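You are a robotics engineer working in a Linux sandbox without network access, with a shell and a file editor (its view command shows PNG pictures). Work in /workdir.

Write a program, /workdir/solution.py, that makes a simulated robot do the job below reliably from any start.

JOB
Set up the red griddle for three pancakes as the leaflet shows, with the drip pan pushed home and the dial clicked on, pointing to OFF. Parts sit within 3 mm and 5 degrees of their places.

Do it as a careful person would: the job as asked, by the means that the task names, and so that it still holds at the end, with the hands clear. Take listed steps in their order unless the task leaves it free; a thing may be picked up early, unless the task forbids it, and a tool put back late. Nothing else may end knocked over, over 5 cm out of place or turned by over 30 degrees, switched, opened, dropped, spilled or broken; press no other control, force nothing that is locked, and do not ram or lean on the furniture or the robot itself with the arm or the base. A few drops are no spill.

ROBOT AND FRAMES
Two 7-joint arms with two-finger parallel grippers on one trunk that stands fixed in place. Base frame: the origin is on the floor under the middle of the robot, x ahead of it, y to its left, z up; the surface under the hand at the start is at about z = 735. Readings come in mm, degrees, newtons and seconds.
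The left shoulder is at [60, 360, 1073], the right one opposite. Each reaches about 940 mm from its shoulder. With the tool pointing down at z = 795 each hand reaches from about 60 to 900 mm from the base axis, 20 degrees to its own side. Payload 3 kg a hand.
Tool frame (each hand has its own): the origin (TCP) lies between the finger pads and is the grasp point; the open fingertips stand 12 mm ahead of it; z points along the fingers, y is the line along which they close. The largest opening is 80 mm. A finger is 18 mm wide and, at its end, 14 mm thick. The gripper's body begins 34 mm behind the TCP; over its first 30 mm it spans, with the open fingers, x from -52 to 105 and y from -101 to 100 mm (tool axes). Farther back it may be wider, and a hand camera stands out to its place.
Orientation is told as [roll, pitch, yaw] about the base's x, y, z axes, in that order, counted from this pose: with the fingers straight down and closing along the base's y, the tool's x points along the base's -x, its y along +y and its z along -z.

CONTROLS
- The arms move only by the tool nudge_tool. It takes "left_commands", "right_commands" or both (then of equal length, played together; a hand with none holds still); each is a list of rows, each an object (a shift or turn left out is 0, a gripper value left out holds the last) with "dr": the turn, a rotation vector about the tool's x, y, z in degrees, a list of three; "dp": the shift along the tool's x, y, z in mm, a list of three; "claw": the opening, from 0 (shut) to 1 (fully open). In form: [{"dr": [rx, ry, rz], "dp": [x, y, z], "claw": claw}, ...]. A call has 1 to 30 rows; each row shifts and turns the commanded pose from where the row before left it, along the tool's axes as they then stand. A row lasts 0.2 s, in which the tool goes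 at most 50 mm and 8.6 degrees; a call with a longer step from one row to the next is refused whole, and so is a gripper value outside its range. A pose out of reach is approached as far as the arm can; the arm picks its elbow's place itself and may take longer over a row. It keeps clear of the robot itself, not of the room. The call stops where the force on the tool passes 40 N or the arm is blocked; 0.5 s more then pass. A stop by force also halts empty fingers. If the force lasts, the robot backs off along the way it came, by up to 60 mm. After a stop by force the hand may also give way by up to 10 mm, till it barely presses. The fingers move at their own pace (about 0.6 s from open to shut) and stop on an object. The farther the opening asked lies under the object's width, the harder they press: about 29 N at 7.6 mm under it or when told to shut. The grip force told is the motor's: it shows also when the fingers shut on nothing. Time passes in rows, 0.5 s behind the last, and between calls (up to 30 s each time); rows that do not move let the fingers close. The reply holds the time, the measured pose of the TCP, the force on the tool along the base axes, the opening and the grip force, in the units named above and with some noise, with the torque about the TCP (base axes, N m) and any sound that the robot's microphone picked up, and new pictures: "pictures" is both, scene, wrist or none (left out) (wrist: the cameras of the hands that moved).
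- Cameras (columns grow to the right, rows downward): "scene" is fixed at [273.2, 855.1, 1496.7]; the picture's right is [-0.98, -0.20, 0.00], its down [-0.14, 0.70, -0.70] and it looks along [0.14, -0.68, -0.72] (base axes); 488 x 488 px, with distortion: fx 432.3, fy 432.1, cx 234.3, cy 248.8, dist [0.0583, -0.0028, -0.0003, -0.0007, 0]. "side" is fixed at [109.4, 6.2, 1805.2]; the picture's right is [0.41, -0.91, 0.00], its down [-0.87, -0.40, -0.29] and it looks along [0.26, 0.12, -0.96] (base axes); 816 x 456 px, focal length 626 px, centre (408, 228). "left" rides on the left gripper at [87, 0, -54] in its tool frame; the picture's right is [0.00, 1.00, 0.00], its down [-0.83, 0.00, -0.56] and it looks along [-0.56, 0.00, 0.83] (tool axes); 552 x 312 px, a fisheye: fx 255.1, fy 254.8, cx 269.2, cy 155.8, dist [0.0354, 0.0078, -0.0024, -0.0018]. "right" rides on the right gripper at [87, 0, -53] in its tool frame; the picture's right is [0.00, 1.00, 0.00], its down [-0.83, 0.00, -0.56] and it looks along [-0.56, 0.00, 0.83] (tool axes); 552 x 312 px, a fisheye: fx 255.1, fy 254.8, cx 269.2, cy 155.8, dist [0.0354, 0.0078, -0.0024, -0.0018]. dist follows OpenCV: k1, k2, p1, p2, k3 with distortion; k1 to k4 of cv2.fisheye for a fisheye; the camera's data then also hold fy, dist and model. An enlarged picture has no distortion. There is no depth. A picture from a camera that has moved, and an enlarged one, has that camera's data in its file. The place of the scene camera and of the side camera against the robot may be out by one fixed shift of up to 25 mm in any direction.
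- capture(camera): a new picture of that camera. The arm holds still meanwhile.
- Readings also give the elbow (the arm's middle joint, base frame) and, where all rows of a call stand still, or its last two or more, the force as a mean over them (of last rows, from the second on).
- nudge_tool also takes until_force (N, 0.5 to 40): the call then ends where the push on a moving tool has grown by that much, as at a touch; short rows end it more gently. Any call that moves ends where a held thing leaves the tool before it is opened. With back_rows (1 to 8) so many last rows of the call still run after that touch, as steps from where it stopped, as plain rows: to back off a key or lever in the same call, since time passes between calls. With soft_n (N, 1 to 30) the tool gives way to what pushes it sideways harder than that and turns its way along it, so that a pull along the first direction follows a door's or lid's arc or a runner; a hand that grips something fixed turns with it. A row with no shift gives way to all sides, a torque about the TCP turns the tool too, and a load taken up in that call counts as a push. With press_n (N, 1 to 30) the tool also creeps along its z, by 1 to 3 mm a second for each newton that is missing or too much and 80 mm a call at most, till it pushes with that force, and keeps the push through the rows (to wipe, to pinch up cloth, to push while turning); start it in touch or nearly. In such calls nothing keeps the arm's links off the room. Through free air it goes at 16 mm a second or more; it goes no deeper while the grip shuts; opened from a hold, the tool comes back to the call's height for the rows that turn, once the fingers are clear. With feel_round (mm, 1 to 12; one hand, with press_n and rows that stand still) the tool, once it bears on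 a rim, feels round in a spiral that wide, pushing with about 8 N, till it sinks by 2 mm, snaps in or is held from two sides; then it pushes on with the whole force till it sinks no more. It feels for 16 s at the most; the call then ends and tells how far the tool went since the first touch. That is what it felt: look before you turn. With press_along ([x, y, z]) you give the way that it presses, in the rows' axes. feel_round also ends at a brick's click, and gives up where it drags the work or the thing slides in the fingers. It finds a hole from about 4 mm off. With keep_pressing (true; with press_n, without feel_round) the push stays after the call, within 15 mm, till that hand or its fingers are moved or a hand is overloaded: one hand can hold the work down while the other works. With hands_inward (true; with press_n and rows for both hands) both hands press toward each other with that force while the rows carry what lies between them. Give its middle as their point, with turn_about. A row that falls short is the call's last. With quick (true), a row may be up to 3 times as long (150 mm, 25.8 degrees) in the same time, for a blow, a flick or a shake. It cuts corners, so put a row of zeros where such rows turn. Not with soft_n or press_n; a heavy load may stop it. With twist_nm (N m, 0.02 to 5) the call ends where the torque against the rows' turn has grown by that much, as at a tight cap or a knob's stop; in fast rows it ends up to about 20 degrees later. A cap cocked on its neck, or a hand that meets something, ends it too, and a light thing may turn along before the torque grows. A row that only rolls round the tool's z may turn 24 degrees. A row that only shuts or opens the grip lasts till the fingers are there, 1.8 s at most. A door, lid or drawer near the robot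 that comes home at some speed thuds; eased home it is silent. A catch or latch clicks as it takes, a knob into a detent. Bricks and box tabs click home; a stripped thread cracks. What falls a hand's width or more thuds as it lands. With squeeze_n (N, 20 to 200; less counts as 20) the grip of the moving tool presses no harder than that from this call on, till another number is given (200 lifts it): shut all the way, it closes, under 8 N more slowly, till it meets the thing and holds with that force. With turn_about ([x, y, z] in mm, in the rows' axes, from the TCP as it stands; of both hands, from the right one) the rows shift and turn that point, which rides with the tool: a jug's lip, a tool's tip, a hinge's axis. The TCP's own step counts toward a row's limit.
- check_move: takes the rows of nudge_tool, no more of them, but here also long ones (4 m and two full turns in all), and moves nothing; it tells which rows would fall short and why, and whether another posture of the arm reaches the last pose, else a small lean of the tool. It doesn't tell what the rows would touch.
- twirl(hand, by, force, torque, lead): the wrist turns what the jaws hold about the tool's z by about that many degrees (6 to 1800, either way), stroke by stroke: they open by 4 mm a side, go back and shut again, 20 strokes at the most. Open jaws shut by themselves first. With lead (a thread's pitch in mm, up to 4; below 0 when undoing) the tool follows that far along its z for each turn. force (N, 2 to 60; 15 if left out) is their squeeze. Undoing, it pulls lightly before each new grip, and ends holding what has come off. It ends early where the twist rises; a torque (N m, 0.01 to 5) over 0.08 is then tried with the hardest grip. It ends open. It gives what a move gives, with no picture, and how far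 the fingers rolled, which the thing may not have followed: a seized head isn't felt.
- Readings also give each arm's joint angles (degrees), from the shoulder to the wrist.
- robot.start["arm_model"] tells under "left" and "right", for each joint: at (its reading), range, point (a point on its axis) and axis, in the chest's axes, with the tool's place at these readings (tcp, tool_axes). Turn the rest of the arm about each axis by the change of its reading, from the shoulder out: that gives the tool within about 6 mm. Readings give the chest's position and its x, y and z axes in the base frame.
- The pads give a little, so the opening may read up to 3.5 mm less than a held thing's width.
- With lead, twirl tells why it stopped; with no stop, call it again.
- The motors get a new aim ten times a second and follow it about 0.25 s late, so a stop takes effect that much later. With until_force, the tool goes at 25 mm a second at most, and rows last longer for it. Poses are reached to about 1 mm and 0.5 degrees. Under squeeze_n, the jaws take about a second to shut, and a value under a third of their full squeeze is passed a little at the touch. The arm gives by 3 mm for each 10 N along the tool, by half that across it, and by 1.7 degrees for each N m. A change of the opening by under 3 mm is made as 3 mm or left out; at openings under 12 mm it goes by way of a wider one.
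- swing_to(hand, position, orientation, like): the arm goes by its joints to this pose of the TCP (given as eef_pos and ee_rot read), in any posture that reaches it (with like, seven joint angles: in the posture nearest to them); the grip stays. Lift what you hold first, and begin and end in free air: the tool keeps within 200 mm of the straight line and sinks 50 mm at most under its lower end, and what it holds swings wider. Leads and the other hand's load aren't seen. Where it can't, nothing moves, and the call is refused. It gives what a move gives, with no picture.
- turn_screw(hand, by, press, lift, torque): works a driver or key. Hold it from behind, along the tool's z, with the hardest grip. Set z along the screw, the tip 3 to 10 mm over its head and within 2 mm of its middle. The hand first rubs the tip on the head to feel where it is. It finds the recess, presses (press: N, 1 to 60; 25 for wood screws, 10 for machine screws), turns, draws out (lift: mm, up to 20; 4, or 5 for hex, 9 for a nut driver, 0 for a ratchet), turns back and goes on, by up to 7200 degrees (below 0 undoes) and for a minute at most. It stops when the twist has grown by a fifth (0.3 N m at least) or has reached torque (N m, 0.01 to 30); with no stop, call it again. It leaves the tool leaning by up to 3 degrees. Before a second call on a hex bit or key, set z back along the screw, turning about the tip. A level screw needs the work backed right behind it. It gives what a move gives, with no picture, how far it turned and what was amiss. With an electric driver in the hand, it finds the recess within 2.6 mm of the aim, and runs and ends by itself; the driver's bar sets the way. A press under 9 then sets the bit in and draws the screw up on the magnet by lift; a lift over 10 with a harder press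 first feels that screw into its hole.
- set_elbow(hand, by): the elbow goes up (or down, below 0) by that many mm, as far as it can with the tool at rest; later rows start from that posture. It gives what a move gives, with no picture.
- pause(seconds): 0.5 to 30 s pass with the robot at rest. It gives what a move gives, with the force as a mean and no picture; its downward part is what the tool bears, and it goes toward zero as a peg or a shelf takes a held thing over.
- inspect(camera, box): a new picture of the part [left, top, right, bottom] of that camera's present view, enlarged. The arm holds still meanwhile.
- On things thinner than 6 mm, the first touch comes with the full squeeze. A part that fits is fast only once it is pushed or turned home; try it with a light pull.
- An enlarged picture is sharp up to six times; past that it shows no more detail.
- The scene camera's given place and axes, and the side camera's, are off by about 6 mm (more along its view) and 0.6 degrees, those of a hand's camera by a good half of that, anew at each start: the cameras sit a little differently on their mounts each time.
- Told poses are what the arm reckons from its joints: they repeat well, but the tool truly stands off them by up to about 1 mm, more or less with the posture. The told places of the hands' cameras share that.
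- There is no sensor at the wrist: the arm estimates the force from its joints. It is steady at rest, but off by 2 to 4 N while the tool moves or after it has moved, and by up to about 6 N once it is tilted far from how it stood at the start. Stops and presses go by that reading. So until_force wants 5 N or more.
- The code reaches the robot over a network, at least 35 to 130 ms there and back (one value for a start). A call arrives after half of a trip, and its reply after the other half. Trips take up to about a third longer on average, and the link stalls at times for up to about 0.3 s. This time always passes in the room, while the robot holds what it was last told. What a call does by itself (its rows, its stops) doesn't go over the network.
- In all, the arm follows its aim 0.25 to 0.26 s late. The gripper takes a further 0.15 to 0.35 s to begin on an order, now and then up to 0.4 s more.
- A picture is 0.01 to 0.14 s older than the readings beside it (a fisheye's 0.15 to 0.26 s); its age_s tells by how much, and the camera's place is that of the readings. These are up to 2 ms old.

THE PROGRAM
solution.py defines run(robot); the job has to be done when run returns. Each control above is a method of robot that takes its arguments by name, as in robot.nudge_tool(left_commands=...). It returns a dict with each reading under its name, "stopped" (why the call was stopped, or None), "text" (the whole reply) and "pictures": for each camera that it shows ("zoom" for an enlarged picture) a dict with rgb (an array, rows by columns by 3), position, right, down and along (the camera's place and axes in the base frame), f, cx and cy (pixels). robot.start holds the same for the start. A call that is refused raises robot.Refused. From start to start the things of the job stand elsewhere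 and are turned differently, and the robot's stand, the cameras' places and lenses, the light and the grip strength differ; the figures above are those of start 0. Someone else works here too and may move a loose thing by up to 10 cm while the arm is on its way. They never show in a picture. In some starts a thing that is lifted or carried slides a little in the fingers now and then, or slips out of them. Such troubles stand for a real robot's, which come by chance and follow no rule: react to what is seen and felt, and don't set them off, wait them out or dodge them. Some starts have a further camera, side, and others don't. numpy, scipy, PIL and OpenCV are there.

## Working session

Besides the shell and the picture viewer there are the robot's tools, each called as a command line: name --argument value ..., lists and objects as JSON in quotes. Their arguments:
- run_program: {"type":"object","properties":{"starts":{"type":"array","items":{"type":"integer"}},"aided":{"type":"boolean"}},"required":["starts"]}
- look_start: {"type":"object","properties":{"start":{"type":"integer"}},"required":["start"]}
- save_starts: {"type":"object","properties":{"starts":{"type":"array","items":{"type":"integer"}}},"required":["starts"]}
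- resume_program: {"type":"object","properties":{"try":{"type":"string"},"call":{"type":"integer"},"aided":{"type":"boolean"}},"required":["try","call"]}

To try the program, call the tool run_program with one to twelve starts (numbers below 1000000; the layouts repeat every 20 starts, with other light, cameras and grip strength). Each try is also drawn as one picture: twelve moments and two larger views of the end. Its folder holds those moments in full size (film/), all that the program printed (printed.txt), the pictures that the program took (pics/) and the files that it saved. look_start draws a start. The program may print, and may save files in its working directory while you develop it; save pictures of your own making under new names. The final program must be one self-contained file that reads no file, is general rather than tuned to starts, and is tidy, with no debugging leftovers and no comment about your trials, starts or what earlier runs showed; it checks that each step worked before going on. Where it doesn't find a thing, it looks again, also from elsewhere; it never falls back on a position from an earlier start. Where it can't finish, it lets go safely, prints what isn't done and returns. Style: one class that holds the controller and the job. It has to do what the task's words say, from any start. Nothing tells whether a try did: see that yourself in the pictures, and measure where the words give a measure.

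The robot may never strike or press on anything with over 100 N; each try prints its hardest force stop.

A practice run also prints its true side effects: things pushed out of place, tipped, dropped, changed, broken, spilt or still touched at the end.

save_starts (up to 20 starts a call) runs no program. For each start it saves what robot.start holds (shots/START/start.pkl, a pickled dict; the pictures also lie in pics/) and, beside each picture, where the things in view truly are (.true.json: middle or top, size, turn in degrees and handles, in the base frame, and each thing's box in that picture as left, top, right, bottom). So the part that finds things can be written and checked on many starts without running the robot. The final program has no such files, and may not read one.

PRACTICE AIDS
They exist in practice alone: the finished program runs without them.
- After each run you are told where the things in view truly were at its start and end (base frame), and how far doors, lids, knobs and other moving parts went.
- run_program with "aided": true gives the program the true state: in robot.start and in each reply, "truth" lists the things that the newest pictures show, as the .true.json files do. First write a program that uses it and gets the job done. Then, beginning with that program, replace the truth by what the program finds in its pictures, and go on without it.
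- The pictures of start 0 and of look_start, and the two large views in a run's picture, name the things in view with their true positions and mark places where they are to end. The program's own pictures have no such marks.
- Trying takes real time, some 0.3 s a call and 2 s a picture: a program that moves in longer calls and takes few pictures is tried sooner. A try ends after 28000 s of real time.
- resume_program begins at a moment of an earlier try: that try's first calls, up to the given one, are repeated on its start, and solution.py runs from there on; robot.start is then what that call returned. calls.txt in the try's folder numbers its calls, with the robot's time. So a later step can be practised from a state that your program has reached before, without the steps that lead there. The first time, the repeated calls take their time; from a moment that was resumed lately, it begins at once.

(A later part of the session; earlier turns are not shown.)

```bash
cd /workdir && wc -l src/*.py && cat src/00_head.py src/10_shapes.py
```

```text
  276 src/00_head.py
  107 src/10_shapes.py
  143 src/20_arm.py
  243 src/30_camera.py
  167 src/40_find.py
  163 src/45_survey.py
  126 src/50_plan.py
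  255 src/60_handle.py
 1480 total
"""Sets up the red pancake griddle in the order of its leaflet.

Parts are found by fitting edge models to enlarged hand-camera pictures. Each one is looked at again
before it is gripped, measured in the fingers next to its place, set down by feel and checked afterwards.
A part that is moved or slips out is searched for again, and stood up if it has fallen over.
Lengths are mm, angles degrees, poses 4 x 4 matrices in the base frame. A part's own frame has its
origin under its middle, z up, and y toward the back of the griddle once it is in place.
"""
from types import SimpleNamespace

import cv2
import numpy as np
from scipy.optimize import least_squares
from scipy.spatial.transform import Rotation
from scipy.stats import theilslopes

HANDS = ("left", "right")
SIDE = {"left": 1, "right": -1}
DOWN = np.diag([-1.0, 1.0, -1.0, 1.0])
UP = np.array([0.0, 0.0, 1.0])
OPENING = 80.0
TABLE = 735.0
BOARD = 8.0
CELL, LAYER, PAD = 3.0, 6.0, 50
PAIRS = [(0, 0), (1, 1), (2, 2), (0, 1), (0, 2), (1, 2)]
NEVER = 1000.0
SURE = 0.62
UPSET = 22.0


def other(hand):
    return HANDS[1 - HANDS.index(hand)]


def shift(x=0.0, y=0.0, z=0.0):
    pose = np.eye(4)
    pose[:3, 3] = x, y, z
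    return pose


def turn(x=0.0, y=0.0, z=0.0):
    pose = np.eye(4)
    pose[:3, :3] = cv2.Rodrigues(np.radians(np.array([x, y, z], float)))[0]
    return pose


def carry(pose, points):
    return np.asarray(points, float) @ pose[:3, :3].T + pose[:3, 3]


def inverse(pose):
    back = np.eye(4)
    back[:3, :3] = pose[:3, :3].T
    back[:3, 3] = -pose[:3, :3].T @ pose[:3, 3]
    return back


def rotvec(pose):
    return Rotation.from_matrix(pose[:3, :3]).as_rotvec(degrees=True)


def length(vector):
    return np.linalg.norm(vector, axis=-1)


def wrap(angle):
    return (angle + 180.0) % 360.0 - 180.0


def heading(pose):
    """The turn about the vertical that is left when the pose's lean is taken out."""
    return np.degrees(np.arctan2(pose[1, 0] - pose[0, 1], pose[0, 0] + pose[1, 1]))


def lean(pose):
    return np.degrees(np.arccos(np.clip(pose[2, 2], -1, 1)))


def displaced(pose, step, pivot):
    """The pose shifted by step[:3] and turned by step[3:] about a point, all in base axes."""
    return shift(*(pivot + step[:3])) @ turn(*step[3:6]) @ shift(*-pivot) @ pose


def levelled(pose):
    return shift(*pose[:3, 3]) @ turn(z=heading(pose))


def raised(pose, level):
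    return shift(z=max(0.0, level - pose[2, 3])) @ pose


def angle_between(a, b):
    return np.degrees(np.arccos(np.clip(((a[:3, :3] * b[:3, :3]).sum() - 1) / 2, -1, 1)))


# An edge is a list of rows: point, tangent, way to the darker side (zero if unknown), 1 for a thin dark line,
# and the side from which it has to be seen (zero for any).
def line(a, b, darker=(0, 0, 0), thin=0, facing=(0, 0, 0), step=5.0):
    a, b = np.array(a, float), np.array(b, float)
    count = max(3, int(length(b - a) / step))
    points = a + (np.arange(count)[:, None] + 0.5) / count * (b - a)
    return np.c_[points, np.tile([*(b - a) / length(b - a), *darker, thin, *facing], (count, 1))]


def circle(radius, z, darker=0, facing=0, x=0.0, y=0.0, count=48):
    """darker and facing are -1 for the inside and 1 for the outside."""
    angle = (np.arange(count) + 0.5) * 2 * np.pi / count
    out = np.c_[np.cos(angle), np.sin(angle), np.zeros(count)]
    return np.c_[out * radius + [x, y, z], np.cross(UP, out), out * darker, np.zeros(count), out * facing]


def underside(rows):
    return np.c_[rows[:, :10], np.tile(-UP, (len(rows), 1))]


def frame(half_x, half_y, z, darker=0, facing=0, y=0.0, corner=5.0, step=5.0):
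    """The four sides of a level rectangle, without its corners."""
    sides = []
    for out in np.array([(0, -1, 0), (0, 1, 0), (-1, 0, 0), (1, 0, 0)]):
        middle = out * (half_x, half_y, 0) + (0, y, z)
        along = np.cross(UP, out) * (half_x - corner, half_y - corner, 0)
        sides.append(line(middle - along, middle + along, out * darker, facing=out * facing, step=step))
    return np.vstack(sides)


def silhouette(low, high, darker, eye):
    """The edges that a box shows against what is behind it; darker is 1 if the box is the darker."""
    middle, half = np.add(high, low) / 2, np.subtract(high, low) / 2
    sides = []
    for along in np.eye(3)[half > 3]:
        a, b = np.roll(along, 1), np.roll(along, 2)
        for p, q in ((a, b), (a, -b), (-a, b), (-a, -b)):
            point, reach = middle + (p + q) * half, along * (half - 2)
            if ((eye - point) @ p > 0) != ((eye - point) @ q > 0):
                sides.append(line(point - reach, point + reach, -darker * (p + q), step=3))
    return sides


def block(low, high, step=6.0):
    """Points on the faces of a box."""
    axes = [np.linspace(a, b, int((b - a) / step) + 2) for a, b in zip(low, high)]
    points = np.stack(np.meshgrid(*axes), -1).reshape(-1, 3)
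    return points[((points == low) | (points == high)).any(1)]


def lathe(*profile):
    """Points on a round surface through the pairs of radius and height."""
    levels = np.vstack([np.linspace(a, b, int(length(np.subtract(b, a)) / 6) + 2) for a, b in zip(profile, profile[1:])])
    return np.vstack([circle(radius, z, count=int(radius * 1.2) + 1)[:, :3] for radius, z in levels])


def grip(at, opening, width, slant=0.0, cost=0.0, shut=0.0, back=0.0):
    """A way to hold a part. The fingers close along the y of the pose at, with the camera at its -x; slant leans the hand
    to that side. They go from opening toward shut and should stop at width."""
    return SimpleNamespace(pose=at @ turn(y=-slant) @ DOWN @ shift(z=-back), opening=opening, width=width, cost=cost, shut=shut)


def all_round(at, opening, width, shut=0.0):
    """Grips with the fingertips from every side of the line along which they close, for a part that has fallen over."""
    return [grip(at, opening, width, slant, shut=shut, back=5) for slant in range(0, 360, 10)]


def shape(edges, cloud, pivot, boxes=(), tubes=(), outlines=(), blocks=(), dark=(), mark=None, typical=0.8, yaw_step=0,
          tilts=(), grips=(), turning=(), slack=(1.2, 1.2, 1.2, 2, 2, 2), keyed=False, reversible=False):
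    """boxes (low, high) and tubes (radius, low, high, closed) hide what is behind them. outlines (radius, low, high,
    darker) and blocks (low, high, darker) have edges that depend on the view. dark are points that look nearly black,
    mark the edges to spot it by, typical the share of its edges that pictures show. yaw_step is 0 if its edges are
    round. tilts are the ways it may lie after a fall, and turning the grips for those. slack is how far it may
    settle in the fingers. A keyed part has to face one way."""
    cloud = np.vstack(cloud)
    low, high = cloud.min(0), cloud.max(0)
    spins = [turn(z=spin) for spin in range(0, 360, 360 if yaw_step else 15)]
    flipped = [shift(z=high[2]) @ turn(x=180) @ spin for spin in spins if reversible]
    return SimpleNamespace(edges=np.vstack(edges), cloud=cloud, pivot=pivot * UP, boxes=np.reshape(boxes, (-1, 2, 3)).astype(float),
                           tubes=tubes, outlines=outlines, blocks=blocks, dark=np.reshape(dark, (-1, 3)), mark=mark,
                           typical=typical, yaw_step=yaw_step, tilts=tilts, grips=grips, slack=np.array(slack), keyed=keyed,
                           turning=[way for way in turning if gap(way.pose, gripper(way.opening), cloud) > 1],
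                           spins=spins[:1] if keyed else spins, symmetries=spins + flipped,
                           bounds=np.array([[low, high]]), centre=(low + high) / 2, size=length(high - low))


def thing(kind, pose, place=None):
    """place is the pose in the griddle's frame once the thing belongs to it; pushed tells that a hand has put it there."""
    return SimpleNamespace(kind=kind, pose=pose, place=place, pushed=False, in_hand=None, grip=None, lost=False)


def plan_of(cost, part, hand=None, grip=None, spin=None, place=None, spot=None):
    """The part, seen as turned by spin, is gripped and taken to a place in the griddle's frame or to a spot on the table."""
    return SimpleNamespace(cost=cost, part=part, hand=hand, grip=grip, spin=spin, place=place, spot=spot)


def centre(item):
    return carry(item.pose, SHAPES[item.kind].centre)


def surface(item):
    return carry(item.pose, SHAPES[item.kind].cloud)


def on_table(item):
    return surface(item)[:, 2].min() < TABLE + BOARD + 7


def alike(a, b):
    """Whether two sightings of one kind of part are about the same."""
    model = SHAPES[a.kind]
    return length(centre(a) - centre(b)) < 20 and min(angle_between(a.pose @ spin, b.pose) for spin in model.symmetries) < 40


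def standing(kind, pose):
    """The pose moved so that the part's middle is over the origin and its lowest point at height 0."""
    model = SHAPES[kind]
    return shift(*-carry(pose, model.centre)[:2], -carry(pose, model.cloud)[:, 2].min()) @ pose


def hover(part, way, room):
    """The pose of a grip, raised till the fingertips are so far over the part's top."""
    pose = part.pose @ way.pose
    return shift(z=surface(part)[:, 2].max() + room - lowest(pose, gripper(way.opening)[5:]).min()) @ pose


def landing(kind, in_hand, opening):
    """The most upright pose in which a part that is held like this can stand with the hand clear of the table."""
    hanging = DOWN @ in_hand
    axis = np.cross(hanging[:3, 2], UP)
    for angle in np.linspace(lean(hanging), 0, int(lean(hanging) / 4) + 2):
        pose = standing(kind, turn(*axis * angle / (length(axis) + 1e-9)) @ hanging)
        heights = lowest(pose @ inverse(in_hand), gripper(opening))
        if heights[:5].min() > BOARD + 4 and heights.min() > 1:
            break
    return pose


def gripper(width):
    """The hand as boxes in its tool frame: the body, the box on its back, the camera, the wrist and two fingers."""
    boxes = [[(-26, -101, -100), (26, 101, -34)], [(-52, -21, -82), (-25, 21, -47)], [(25, -8, -90), (75, 8, -58)],
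             [(72, -22, -76), (106, 22, -38)], [(-46, -46, -260), (46, 46, -100)]]
    for half, inner, outer, low, high in ((12, 15, 26, -36, -26), (11, 9, 25, -26, -16), (10, 4, 19, -16, -7), (9, 0, 14, -7, 12)):
        for s in (-1, 1):
            ys = sorted((s * (width / 2 + inner), s * (width / 2 + outer)))
            boxes.append([(-half, ys[0], low), (half, ys[1], high)])
    return np.array(boxes, float)


def gap(pose, boxes, cloud):
    """The least distance between boxes at a pose and points, up to 30 mm."""
    local = carry(inverse(pose), cloud)
    local = local[((local > boxes[:, 0].min(0) - 30) & (local < boxes[:, 1].max(0) + 30)).all(1)]
    outside = np.maximum(boxes[:, :1] - local, local - boxes[:, 1:])
    return (length(np.maximum(outside, 0)) + np.minimum(outside.max(2), 0)).min(initial=30.0)


def lowest(pose, boxes):
    return (boxes * pose[2, :3]).min(1).sum(1) + pose[2, 3]


def crosses(start, end, boxes, tubes=()):
    """Which of the rays from the points start to the point end pass through a box or a tube's wall."""
    way = end - start
    way = np.where(abs(way) < 1e-9, 1e-9, way)
    limits = (boxes[:, :, None] - start) / way
    enter, leave = limits.min(1).max(2), limits.max(1).min(2)
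    hit = ((enter < leave) & (leave > 0) & (enter < 1)).any(0)
    a, b, c = (way[:, :2] ** 2).sum(1), (way[:, :2] * start[:, :2]).sum(1), (start[:, :2] ** 2).sum(1)
    for radius, low, high, closed in tubes:
        root = b * b - a * (c - radius ** 2)
        near, far = ((-b + s * np.sqrt(np.maximum(root, 0))) / a for s in (-1, 1))
        first, last = np.sort([(low - start[:, 2]) / way[:, 2], (high - start[:, 2]) / way[:, 2]], axis=0)
        first = np.maximum(first, 0)
        if closed:
            hit |= (root > 0) & (np.maximum(near, first) < np.minimum(far, last))
        else:
            hit |= (root > 0) & (((near > first) & (near < last)) | ((far > first) & (far < last)))
    return hit


RECESS = shift(0, 31, 46.2)
SEATS = [shift(x, -5, 5) for x in (-86, 0, 86)]
SLOT = shift(-70, -66.3, 8.8)
SHAFT = shift(99.7, -58, 48.5)
LEVEL = (5, 5, 0.3, 0.02, 0.02, 3)

SHAPES = {
    "griddle": shape(
        [line((-113, 31 + 29 * row, 46.2), (113, 31 + 29 * row, 46.2), thin=1, step=8) for row in (-1, 0, 1)]
        + [line((115 * s, 31 - 2 * s, 46.2), (115 * s, 31 - 27 * s, 46.2), thin=1, step=3) for s in (-1, 1)]
        + [frame(132.2, 47.2, 46.2, 1, y=31, corner=2), frame(135.8, 50.8, 52, -1, y=31), frame(143.1, 57.6, 52, y=31, corner=10),
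           line((-133, -88, 46), (133, -88, 46)), line((-155, -66, 46), (-155, 66, 46)), line((155, -66, 46), (155, 66, 46)),
           circle(4.6, 46, x=33.5, y=-56, count=12), circle(9, 47.5, -1, x=99.7, y=-58, count=20)],
        [block((-155, -88, 0), (155, 88, 46), 9), frame(140, 54, 52, y=31, corner=0)[:, :3], carry(SHAFT, lathe((3, 0), (3, 12)))], 46,
        boxes=[[(-154, -87, 0), (154, 87, 45.5)], [(-142, -26, 45), (142, -20, 51.6)], [(-142, 82, 45), (142, 88, 51.6)],
               [(-142, -20, 45), (-136, 82, 51.6)], [(136, -20, 45), (142, 82, 51.6)]], typical=0.9, yaw_step=4),
    "leaflet": shape(
        [line((-200, 0, 4), (200, 0, 4), step=12)] + [line((210 * s, 3, 9), (210 * s, 90, 159), step=12) for s in (-1, 1)],
        [line((-210, 0.58 * z, z + 4), (210, 0.58 * z, z + 4), step=12)[:, :3] for z in range(0, 265, 10)], 4),
    "plate": shape(
        [frame(135, 50, 5, 0, -1, step=7), frame(135, 50, 0, 0, 1, step=7),
         line((-125, 48.7, 29.7), (125, 48.7, 29.7), (0, -1, 0), facing=(0, -1, 0), step=8),
         line((-125, 45, 5), (125, 45, 5), (0, 1, 0), facing=(0, -1, 0), step=8)]
        + [circle(radius, z, darker, facing, seat[0, 3], seat[1, 3], 28) for seat in SEATS
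           for radius, z, darker, facing in ((34.6, 9, 1, 1), (34.6, 5, -1, 1), (33, 9, -1, -1), (31.8, 5, 1, -1))],
        [block((-135, -50, 0), (135, 50, 5), 9), block((-131, 45, 5), (131, 49, 30))], 5,
        boxes=[[(-134.5, -49.5, 0.3), (134.5, 49.5, 4.7)], [(-130, 45.5, 4), (130, 48.3, 29.3)]],
        dark=[(x, y, 5) for x in range(-120, 121, 40) for y in (-40, 0, 36)], yaw_step=4, keyed=True,
        tilts=[turn(x, y) for x in range(-24, 25, 12) for y in range(-14, 15, 7)],
        grips=[grip(shift(x, 47, 23) @ turn(z=yaw), 20, 4.5, cost=abs(x) / 30) for x in (0, -30, 30) for yaw in (0, 180)],
        turning=[way for yaw in (0, 180) for way in all_round(shift(0, 47, 20) @ turn(z=yaw), 20, 4.5)]),
    "ring": shape(
        [circle(29.9, 40, -1), circle(30.9, 40, 0, -1), circle(29.9, 0, 0, -1), circle(30.9, 0, 0, 1)],
        [lathe((31, 0), (31, 40))], 30, tubes=[(30.4, 0.3, 39.6, False)], outlines=[(30.9, 2, 38, 0)], typical=0.66,
        tilts=[turn(x) for x in (30, 60, 90)], reversible=True,
        grips=[grip(shift(0, 0, 38), 77, 61.5, slant, abs(slant) / 20) for slant in (0, -15, 15, -25)]
        + [grip(shift(0, 30.4 * s, 40), 18, 2.5, slant, 1.5 + abs(slant) / 20) for s in (-1, 1) for slant in (0, -20)],
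        turning=all_round(shift(z=31), 77, 61.5)),
    "collar": shape(
        [circle(28, 52, -1), circle(28.5, 52, 0, -1), circle(28, 0, 0, -1), circle(28.5, 0, 0, 1)],
        [lathe((28.5, 0), (28.5, 52))], 40, tubes=[(28.25, 0.2, 51.7, False)], outlines=[(28.5, 2, 50, 0)], typical=0.84,
        tilts=[turn(x) for x in (30, 60, 90)], reversible=True,
        grips=[grip(shift(0, 28.2 * s, 54), 18, 2.2, slant, abs(slant) / 15) for s in (-1, 1) for slant in (0, -15)],
        turning=all_round(shift(z=41), 74, 51, shut=49)),
    "cover": shape(
        [circle(37.4, 0), circle(37.5, 3.5, 0, -1), circle(11, 88.4, -1, -1, count=40), circle(11, 78, -1, 1, count=40)],
        [lathe((39, 0), (39, 52), (34, 62), (22, 69), (11, 71), (11, 90), (0, 90))], 84,
        tubes=[(10.5, 78.5, 88, True)], outlines=[(39, 4, 48, 0), (11, 79, 87, -1)], dark=circle(4, 90, count=4)[:, :3],
        mark=np.vstack([circle(11, 88.4, count=40), circle(11, 82, count=24)]), typical=0.68,
        tilts=[turn(x) for x in (30, 60, 90, 115)],
        grips=[grip(shift(z=85), 46, 21.5, slant, abs(slant) / 15) for slant in (0, -15)],
        turning=all_round(shift(z=84), 46, 21.5)),
    "pan": shape(
        [line((29.4 * s, -18, 16), (29.4 * s, 41, 16), step=4) for s in (-1, 1)] + [line((-25, 45.4, 16), (25, 45.4, 16), step=4)],
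        [block((-30, -22, 0), (30, 46, 16)), block((-35, -25, 0), (35, -22, 22)), block((-13, -46, 3), (13, -26, 19))], 16,
        boxes=[[(-34.5, -24.8, 0.9), (34.5, -22.4, 21.6)], [(-12.4, -45.2, 3.4), (12.4, -24, 18.6)], [(-29, -22, 0.5), (29, 45, 15)]],
        blocks=[((-34.9, -25.2, 0.5), (34.9, -22, 22), 1), ((-12.8, -45.6, 2.4), (12.8, -25.6, 19.2), 1)],
        dark=[(x, y, z) for x in (-7, 7) for y in (-40, -32) for z in (3, 19)], typical=0.72, yaw_step=10, keyed=True,
        tilts=[turn(x) for x in (-30, 30, -150, 150, 180)] + [turn(y=y) for y in (-30, 30, -90, 90, -150, 150)],
        slack=(0.6, 0.6, 1, 0.4, 0.4, 0.4),
        grips=[grip(shift(0, y, 16.5) @ turn(z=90), 44, 26, slant, slant / 30) for y, slant in ((-38.5, 0), (-40.5, 10))],
        turning=[way for s in (-1, 1) for z in (7, 15) for way in all_round(shift(0, -37, z) @ turn(z=90 * s), 44, 26)]
        + [way for s in (-1, 1) for way in all_round(shift(0, -38, 11) @ turn(x=90 * s), 36, 17)]),
    "dial": shape(
        [circle(16.2, 0, 0, 1, count=32), circle(16.2, 2.6, count=32), circle(13.4, 3.3, -1, 1, count=32),
         circle(13.4, 16.9, count=32), circle(12.2, 18.2, 0, 1, count=32),
         underside(circle(16.2, 0, count=32)), underside(circle(3.6, 0, -1, count=24))],
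        [lathe((16, 0), (13, 18), (0, 18))], 14, tubes=[(12.8, 0, 16.3, True), (15.6, 0.2, 2.3, True)], outlines=[(13.4, 4, 16, 0)],
        dark=[(0, y, 18.6) for y in (3, 6, 9)] + list(circle(2, 0, count=5)[:, :3]), typical=0.66, keyed=True,
        tilts=[turn(x) for x in (40, 100, 140, 180)],
        grips=[grip(shift(z=17) @ turn(z=yaw), 46, 28, slant, abs((yaw + 45) % 90 - 45) / 12)
               for yaw in range(0, 360, 15) for slant in (0, 10)],
        turning=[way for z in (3, 13) for way in all_round(shift(z=z), 50, 29.5)]),
}
KIT = {"plate": 1, "ring": 3, "collar": 3, "cover": 3, "pan": 1, "dial": 1}

# The leaflet's steps, each row of seats from its far end so that nothing is carried over what is already in place.
STEPS = ([("plate", RECESS)] + [("ring", RECESS @ seat) for seat in SEATS[::-1]]
         + [(kind, RECESS @ seat) for kind in ("collar", "cover") for seat in SEATS] + [("pan", SLOT), ("dial", SHAFT)])


def way_in(route, base=None, touch=6, past=1.5, mouth=0.0, feel=0, presses=(), askew=25, braced=False):
    """How a part goes in. route are offsets from its place: it is measured at the first, along with the part base that it
    has to fit into, and goes by feel from the last, aiming past its place until the force touch. Nearer than mouth it
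    has entered; if not, it may feel round by so many mm. presses are the forces that are tried until it snaps home.
    It is gripped anew if it sits more than askew in the fingers. If braced, the other hand holds the griddle for it."""
    route = np.array(route, float)
    return SimpleNamespace(route=route, ahead=-route[-1] / length(route[-1]), base=base, touch=touch, past=past,
                           mouth=mouth, feel=feel, presses=presses, askew=askew, braced=braced)


WAYS = {
    "plate": way_in([(0, -70, 45), (0, 0, 16)], touch=7, mouth=3.5, feel=5),
    "ring": way_in([(0, 0, 14)], "plate", mouth=2.5, feel=3),
    "collar": way_in([(0, 0, 48)], "ring", past=-0.5),
    "cover": way_in([(0, 0, 60)], past=1.0, mouth=2.5, feel=3),
    "pan": way_in([(0, -45, 70), (0, -80, 70), (0, -80, 0)], touch=30, past=4, mouth=65.5, askew=12, braced=True),
    "dial": way_in([(0, 0, 22)], past=0, mouth=9, feel=4, presses=(30, 36), askew=12),
}

# Where, in the griddle's frame, a part may be set down for a while: in front of it and on the two boards.
SPOTS = [(x, -165) for x in (0, 55, -55, 110, -110)] + [(x, y) for x in (-350, -270, 270, 350) for y in (-110, -20)]

# The fingertips of the free hand while it holds the griddle down, clear of the covers, the controls and the other hand.
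BRACES = {"left": shift(-149, 40, 46) @ turn(y=-45) @ turn(z=135) @ DOWN,
          "right": shift(70, -74, 46) @ turn(z=-30) @ turn(y=38) @ turn(z=255) @ DOWN}
```

```bash
cd /workdir && cat src/60_handle.py; ls; ls dev; cat dev/an.sh; cat dev/t_log.py; cat src_tail.py
```

```text
    # ------------------------------------------------------------------ handling

    def holding(self, hand):
        """Whether nothing has left the fingers and, where they were told to shut, they are as far apart as the part is wide."""
        way = self.held[hand].grip
        return not self.held[hand].lost and (way.shut > 0 or (self.width(hand) > 1.0 and abs(self.width(hand) - way.width) < 5))

    def seen_held(self, hand):
        return self.holding(hand) and self.measure_held(hand, self.look_at(hand, self.held[hand]))

    def carry_to(self, hand, *poses, **options):
        self.move(hand, *(pose @ inverse(self.held[hand].in_hand) for pose in poses), **options)

    def bear_down(self, hand, force, rows, **options):
        self.nudge(hand, [{} for _ in range(rows)], press_n=force, press_along=(-UP @ self.tool(hand)[:3, :3]).tolist(), **options)

    def approach(self, plan):
        """Looks at a part twice on the way down to it; tells whether it lies as planned. If it is gone, looks for it."""
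        hand, part, way = plan.hand, plan.part, plan.grip
        part.pose = planned = part.pose @ plan.spin
        for back, margin, doubt in ((100, 40, 2.5), (0, 10, 1.5)):
            if not self.travel(hand, hover(part, way, 16) @ shift(z=-back), way.opening):
                if back and not self.stopped:
                    continue
                self.barred.append((hand, planned @ way.pose))
                return False
            if not self.confirm(part, [self.look_at(hand, part, margin)], doubt):
                self.ghosts.append(thing(part.kind, part.pose))
                self.look_for(hand, part)
                return False
            if length((part.pose - planned)[:3, 3]) > 14 or angle_between(part.pose, planned) > 12:
                return False
        return self.awkwardness(hand, part.pose @ way.pose, way.opening, self.clouds(part)) < NEVER

    def seize(self, hand, part, way):
        """Goes down by feel and grips; tells whether the part is then in the fingers."""
        goal = part.pose @ way.pose
        self.move(hand, hover(part, way, 8), goal, step=5, until_force=8)
        self.held[hand], part.grip, part.in_hand, part.lost = part, way, inverse(self.tool(hand)) @ part.pose, False
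        if self.miss(hand, goal)[0] < 4:
            self.set_opening(hand, way.shut)
            if self.holding(hand):
                return True
        self.barred.append((hand, goal))
        self.release(hand)
        return False

    def release(self, hand):
        """Opens the fingers and rises clear of the part."""
        part, self.held[hand] = self.held[hand], None
        self.set_opening(hand, part.grip.opening)
        self.move(hand, shift(z=55) @ self.tool(hand), step=20, rest=2)
        self.unbrace()

    def brace(self, hand):
        """Holds the griddle down with shut fingers, so that it doesn't slide away from the pan; tells whether it does."""
        tip = self.griddle.pose @ BRACES[hand] @ shift(z=-12)
        if not self.bracing and not self.can_follow(hand, [raised(tip, TABLE + 250), tip]):
            self.swing(hand, tip)
        self.bracing = hand
        for _ in range(2):
            if not self.presses(hand) and self.travel(hand, shift(z=30) @ tip, 0):
                self.move(hand, tip, step=4, until_force=6)
                self.bear_down(hand, 28, 10, keep_pressing=True)
        return self.presses(hand)

    def presses(self, hand):
        return self.reading[hand + "_contact_force"][2] > 15

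    def unbrace(self):
        if self.bracing:
            self.move(self.bracing, shift(z=30) @ self.tool(self.bracing), step=10)
            self.park(self.bracing)
            self.bracing = None

    def offset(self, part, place):
        """How far a part is from a place: across its way in, short along that, and in angle."""
        error = inverse(place) @ inverse(self.griddle.pose) @ part.pose
        way, ahead = place[:3, :3] @ error[:3, 3], WAYS[part.kind].ahead
        return length(np.cross(way, ahead)), -way @ ahead, length(rotvec(error)) if SHAPES[part.kind].keyed else lean(error)

    def is_at(self, part, place, slack=1.0):
        across, short, angle = np.divide(self.offset(part, place), slack)
        return across < 3.8 and -5 < short < 2.4 and angle < 4.4

    def is_home(self, part, place):
        return self.is_at(part, place) and (part.pushed or not WAYS[part.kind].presses)

    def engaged(self, part, place):
        """Whether a part has entered its place, so that it can only go on or straight back."""
        across, short, _ = self.offset(part, place)
        return across < 6 and -15 < short < WAYS[part.kind].mouth and lean(part.pose) < 8

    def line_up(self, hand, place):
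        """Carries the held part to the start of its way in and measures it and its place.
        Returns the place as it was measured, or None if something is amiss."""
        part = self.held[hand]
        way, part.pushed = WAYS[part.kind], False
        if not self.travel(hand, self.route(part.kind, place)[0] @ inverse(part.in_hand)):
            if self.holding(hand):
                self.barred.append((hand, self.griddle.pose @ place @ inverse(part.in_hand)))
            return None
        close, wide = self.look_at(hand, part), self.picture(hand)
        if not (self.holding(hand) and self.measure_held(hand, close) and self.measure_griddle([wide])):
            return None
        cost = self.awkwardness(hand, self.griddle.pose @ place @ inverse(part.in_hand), part.grip.opening, self.clouds(part))
        if cost >= NEVER or lean(part.grip.pose @ part.in_hand) > way.askew:
            return None
        return self.play(way.base, place, [close, wide]) @ place if way.base else place

    def push_in(self, hand, place):
        """Goes the last of the way by feel; tells whether the part got to its place."""
        part = self.held[hand]
        way, self.heard = WAYS[part.kind], ""
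        self.carry_to(hand, self.griddle.pose @ shift(*way.ahead * way.past) @ place, step=2.5, rest=2, until_force=way.touch)
        if way.feel and self.offset(part, place)[1] > way.mouth and self.holding(hand):
            self.bear_down(hand, 8, 2, feel_round=way.feel)
        part.pushed = self.click_on(hand, place) if way.presses else self.seen_held(hand) and self.is_at(part, place)
        return part.pushed

    def slide_in(self, hand, place):
        """Pushes the held pan along its slot, aiming anew as the arm gives under the drag, and then takes the load off.
        Tells whether it got to the end."""
        part, way, ahead = self.held[hand], WAYS["pan"], self.griddle.pose[:3, 1]
        for _ in range(5):
            aim = shift(*ahead * (self.offset(part, place)[1] + way.past)) @ self.tool(hand)
            self.move(hand, aim, step=2.5, rest=2, until_force=way.touch, soft_n=8)
            part.pushed = self.holding(hand) and self.engaged(part, place)
            if not part.pushed or self.offset(part, place)[1] < 0.5:
                break
        arrived = part.pushed and self.offset(part, place)[1] < 1.5
        self.move(hand, shift(*ahead * min(ahead @ self.reading[hand + "_contact_force"], 0) / 3) @ self.tool(hand), rest=2)
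        return arrived

    def click_on(self, hand, place):
        """Presses the held part home once it is seen to have entered its place and to be square, for it can't be
        turned afterwards. Tells whether it was heard to snap."""
        part, yaw = self.held[hand], heading(self.griddle.pose @ place)
        for _ in range(3):
            if "snap" in self.heard or not (self.seen_held(hand) and self.engaged(part, place)):
                break
            square = abs(wrap(heading(part.pose) - yaw)) < 2 and lean(part.pose) < 4
            self.carry_to(hand, shift(*part.pose[:3, 3]) @ turn(z=yaw), rest=2)
            for force in WAYS[part.kind].presses:
                if square and "snap" not in self.heard:
                    self.move(hand, shift(z=-18) @ self.tool(hand), step=2.5, until_force=force)
            if square:
                break
        return "snap" in self.heard

    def put(self, hand, place):
        """Brings the held part into its place, in up to three tries; tells whether it is there.
        One that resists a light pull is left where it is."""
        part, seat = self.held[hand], place
        way = WAYS[part.kind]
        for attempt in range(3):
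            entered = self.engaged(part, place)
            if not entered:
                seat = self.line_up(hand, place)
                if seat is None:
                    return False
                seat = shift(*self.rng.normal(0, 0.6 * attempt, 3) * (abs(way.ahead) < 0.5)) @ seat
            if way.braced and not self.brace(other(hand)):
                self.barred.append((hand, self.griddle.pose @ place @ inverse(part.in_hand)))
                return False
            if not entered:
                self.carry_to(hand, *self.route(part.kind, seat)[:-1], step=15, rest=2)
            if self.holding(hand) and (self.slide_in if way.braced else self.push_in)(hand, seat):
                return True
            if self.holding(hand) and not part.pushed and (attempt or way.presses or not self.engaged(part, place)):
                self.carry_to(hand, self.route(part.kind, seat)[-2], step=3, until_force=9)
                part.pushed = bool(self.stopped) and self.engaged(part, place)
            if part.pushed or not self.holding(hand):
                break
        return False

    def put_aside(self, hand, origin, spot=None):
        """Lowers the held part by feel at a spot or, without one or failing that, at the easiest that is free."""
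        part = self.held[hand]
        for attempt in range(4):
            if attempt or spot is None:
                clouds = self.clouds(part)
                spot = min((free @ spin for free in self.free_spots(part, origin) for spin in SHAPES[part.kind].spins),
                           key=lambda free: self.awkwardness(hand, free @ inverse(part.in_hand), part.grip.opening, clouds))
            if self.travel(hand, shift(z=25) @ spot @ inverse(part.in_hand)) or not self.holding(hand):
                break
            self.barred.append((hand, spot @ inverse(part.in_hand)))
        if self.holding(hand):
            part.pushed = False
            self.seen_held(hand)
            self.carry_to(hand, shift(z=16) @ spot, step=8, until_force=10)
            self.move(hand, shift(z=TABLE - 1 - surface(part)[:, 2].min()) @ self.tool(hand), step=3, until_force=6)

    def deliver(self, plan):
        """Takes the held part where it was planned to go, or else aside, lets go and sees where it is."""
        hand, part, origin = plan.hand, plan.part, plan.part.pose
        placed = plan.place is not None and self.put(hand, plan.place)
        if self.holding(hand) and not placed and not (plan.place is not None and self.engaged(part, plan.place)):
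            self.unbrace()
            self.put_aside(hand, origin, plan.spot)
        stands = self.holding(hand) and lean(part.pose) < 8
        self.release(hand)
        if part.pushed and WAYS[part.kind].braced:
            self.measure_griddle([self.picture(hand)])
        if not (stands and self.confirm(part, [self.look_at(hand, part, 10)], 1.0)):
            self.look_for(hand, part)
        if plan.place is not None and not placed:
            self.review()

    # ------------------------------------------------------------------ the job

    def steps_left(self):
        return [(kind, place) for kind, place in STEPS if not any(item.place is place for item in self.things)]

    def advance(self, kind, place):
        """Ticks a step off if a part is seen in its place; else has one go at it."""
        loose = [item for item in self.things if item.kind == kind and item.place is None]
        for part in loose:
            if self.is_home(part, place):
                part.pose, part.place, self.barred = self.griddle.pose @ place, place, []
                return
            if part.pushed and WAYS[kind].presses and self.engaged(part, place):
                raise RuntimeError(f"the {kind} has snapped on askew")
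        plan = min((self.plan(part, place) for part in loose), key=lambda plan: plan.cost, default=None)
        if plan is None or plan.cost >= NEVER:
            self.things = [item for item in self.things if item.kind != kind or item.place is not None or item.pushed]
            self.search_table()
        elif self.can_do(plan) and self.approach(plan) and not self.is_home(plan.part, place):
            if self.seize(plan.hand, plan.part, plan.grip):
                self.deliver(plan)

    def work(self):
        self.survey()
        tries = [0] * (len(STEPS) + 1)
        while steps := self.steps_left():
            tries[len(steps)] += 1
            if tries[len(steps)] > 18:
                raise RuntimeError(f"the {steps[0][0]} could not be put in its place")
            self.advance(*steps[0])
            if not self.steps_left():
                self.review()

    def run(self):
        try:
            self.work()
            print("The griddle is set up.")
        except (RuntimeError, ValueError, self.robot.Refused) as trouble:
            print(f"Stopped: {trouble}. Not in place: {', '.join(kind for kind, _ in self.steps_left())}.")
        self.unbrace()
        for hand in HANDS:
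            if self.held[hand]:
                self.put_aside(hand, self.griddle.pose @ shift(*SPOTS[0]))
                self.release(hand)
            self.park(hand)
dev
pics
runs
shots
solution.py
src
src_tail.py
src_v1
start0
an.sh
ba.py
base.py
bias.py
build.py
chk.py
collect.py
core.py
det.py
dialyaw.py
err.py
fal.py
held.py
lay.py
meas.py
mont.py
ol.py
resume.txt
sub.py
t_exp.py
t_exp2.py
t_log.py
t_res.py
t_survey.py
t_tumble.py
t_x.py
vw.py
for d in /workdir/runs/$1*; do echo "--- $(basename $d)"; grep -E "SLIP|>>|False|-> None|cannot|! travel|! check|thud|crack|passed|Trace|Error" $d/log.txt | grep -v "spot False" | cut -c1-${2:-150}; done
import pickle,time,traceback,functools
np.set_printoptions(precision=1,suppress=True,linewidth=220)
CAP=[620]; LOG=open('log.txt','w'); VIEWS=[]
def log(*a): print(*a,file=LOG,flush=True)
def desc(p): return f"({p[0,3]:.1f},{p[1,3]:.1f},{p[2,3]:.1f}) y{heading(p):.1f} t{rotvec(p@turn(z=-heading(p)))[:2]}"
def instrument(j):
    st={'calls':0,'rec':[],'step':None}; j.st=st
    def wrapm(name,after=None,before=None):
        f=getattr(j,name)
        def g(*a,**k):
            b=before(*a,**k) if before else None
            r=f(*a,**k)
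            if after: after(r,b,*a,**k)
            return r
        setattr(j,name,g)
    def rel(p): return desc(inverse(j.griddle.pose)@p) if j.griddle else desc(p)
    def arm(h): r=j.reading; return f"w{j.width(h)} F{np.array(r[h+'_contact_force'])} J{np.round(r[h+'_joint angles']).astype(int).tolist()}"
    def merits(): m=' '.join(f'{x:.2f}' for x in st['rec']); st['rec']=[]; return '['+m+']'
    def on_call(r,b,c,**k):
        st['calls']+=1
        if st['calls']==CAP[0]: raise RuntimeError('call cap')
        h=[l for l in r['text'].splitlines() if l.startswith('heard')]
        if 'left the tool' in str(r.get('stopped')):
            for hh in HANDS:
                if j.held[hh]: log('   SLIP',j.held[hh].kind,'part at',rel(j.tool(hh)@j.held[hh].in_hand))
        s=str(r.get('stopped'))
        if 'changed by as much' in s: s='TOUCH'
        if 'soft_n' in k: log('     soft',np.array(r['right_contact_force']),np.array(r['left_contact_force']),[np.array(j.offset(SimpleNamespace(kind='pan',pose=j.tool(hh)@j.held[hh].in_hand),SLOT)) for hh in HANDS if j.held[hh]])
        if r.get('stopped') or h: log(f"   ! call {st['calls']} t{r.get('t')} {c} {s[:130]} {h or ''}")
    wrapm('call',on_call)
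    cm=j.robot.check_move
    def check_move(**k):
        st['calls']+=1
        try: r=cm(**k)
        except Exception as e: log('   ! check refused',str(e)[:200]); raise
        if 'every row' not in r['text']: log('   ! check',len(list(k.values())[0]),'rows:',r['text'][:190])
        return r
    class R:
        def __getattr__(self,k,robot=j.robot): return check_move if k=='check_move' else getattr(robot,k)
    j.robot=R()
    def on_pic(v,b,*a,**k):
        v.n=len(VIEWS); VIEWS.append(SimpleNamespace(**dict(vars(v),cache={},things=[(t.kind,t.pose.copy(),t.place) for t in j.things],held=j.held[v.hand] and j.held[v.hand].kind,me=j.mount_error[v.hand].copy(),call=st['calls'],truth=j.reading.get('truth'))))
    wrapm('picture',on_pic)
    wrapm('recognise',lambda r,b,*a,**k: st['rec'].append(r[1]))
    wrapm('solve_mount',lambda r,b,h,*a: log('mount',h,r is not None and desc(r),j.mount_error[h][:3,3],rotvec(j.mount_error[h])))
    def on_detect(r,b,V,*a,**k):
        st['rec']=[]; log(f'  detect v{V[0].n}-{V[-1].n} {time.process_time()-b[1]:.0f}s:',[(t.kind,rel(t.pose)) for t in j.things[b[0]:]],'missing',{k:j.missing(k) for k in KIT if j.missing(k)})
    wrapm('detect',on_detect,lambda *a,**k: (len(j.things),time.process_time()))
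    def on_adv(k,p):
        st['cpu']=time.process_time()
        if st['step'] is not p: st['step']=p; log(f"== {k} {p[0,3]:.0f} call {st['calls']} t{j.reading['t']}")
    wrapm('advance',before=on_adv)
    def gi(p):
        m=SHAPES[p.part.kind]; a=[g is p.grip for g in m.grips]
        return a.index(True) if any(a) else 'T%d'%[g is p.grip for g in m.turning].index(True)
    wrapm('can_do',lambda r,b,p: r or log('  cannot do'),lambda p: log(f"  plan call {st['calls']} {time.process_time()-st.get('cpu',0):.0f}s {p.hand} cost {p.cost:.1f} at {rel(p.part.pose)} grip {gi(p)} yaw {j.wrist_yaw(p.hand,p.part.pose@p.spin@p.grip.pose):.0f} lean {lean(p.part.pose@p.spin@p.grip.pose@DOWN):.0f} spot {p.spot is not None and rel(p.spot)}"))
    wrapm('approach',lambda r,b,p: r or log('  approach -> False'))
    wrapm('seize',lambda r,b,h,*a: log('  seize ->',r,arm(h)))
    wrapm('confirm',lambda r,b,p,v,*a: log('   confirm',f'v{v[0].n}',r,merits(),'d',desc(inverse(b)@p.pose),f'z{p.pose[2,3]-TABLE:.1f} lean {lean(p.pose):.1f}',p.kind if len(v)>1 else ''),lambda p,*a: p.pose.copy())
    wrapm('measure_held',lambda r,b,h,v: log('   held',f'v{v.n}',r,merits(),'d',desc(inverse(b)@j.held[h].in_hand)),lambda h,v: j.held[h].in_hand.copy())
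    wrapm('measure_griddle',lambda r,b,v: log('   base',f'v{v[0].n}',r,merits(),'d',desc(inverse(b)@j.griddle.pose),f'z{j.griddle.pose[2,3]-TABLE:.1f}'),lambda *a: j.griddle.pose.copy())
    wrapm('play',lambda r,b,*a: log('   play',merits(),r[:2,3]))
    def off(p,pl): return f'off {np.array(j.offset(p,pl))}'
    for n in ('push_in','slide_in'): wrapm(n,lambda r,b,h,pl: log('  push ->',r,off(j.held[h],pl),arm(h),f"yaw {j.wrist_yaw(h,j.tool(h)):.0f} strain {j.strain(h,j.tool(h)):.2f}"))
    wrapm('deliver',lambda r,b,p: p.place is not None and log('  check ->',j.is_home(p.part,p.place),off(p.part,p.place)))
    wrapm('line_up',lambda r,b,h,p: r is None and log('  line_up -> None',arm(h)))
    wrapm('travel',lambda r,b,h,g,*a: r or log('   ! travel',h,'miss',np.round(j.miss(h,g),1),arm(h),f'strain {j.strain(h,g):.2f}'))
    wrapm('brace',lambda r,b,h: log('  brace',r,h,rel(j.tool(h)@shift(z=12)@DOWN),arm(h)))
    wrapm('swing',lambda r,b,h,p: log('  >> swing',h,r,b,'->',arm(h)),lambda h,p: arm(h))
    wrapm('review',lambda r,b: log('  review left',[k for k,_ in j.steps_left()][:3]))
    for n in ('look_for','put_aside','review'): wrapm(n,before=lambda *a,n=n: log('  >>',n,'call',st['calls']))
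    wrapm('search_table',before=lambda: any(map(j.missing,KIT)) and log('  >> search_table call',st['calls']))
    w=j.work
    def work():
        try: w()
        except Exception: log(traceback.format_exc()); raise
    j.work=work
def finish(j):
    log('end',j.reading['t'],desc(j.griddle.pose),f'cpu {time.process_time():.0f}'); pickle.dump(VIEWS,open('views.pkl','wb'))
def run(robot):
    j=GriddleJob(robot); instrument(j)
    try: j.run()
    except Exception: log(traceback.format_exc()); print('CRASH')
    finish(j)
def run(robot):
    GriddleJob(robot).run()
```

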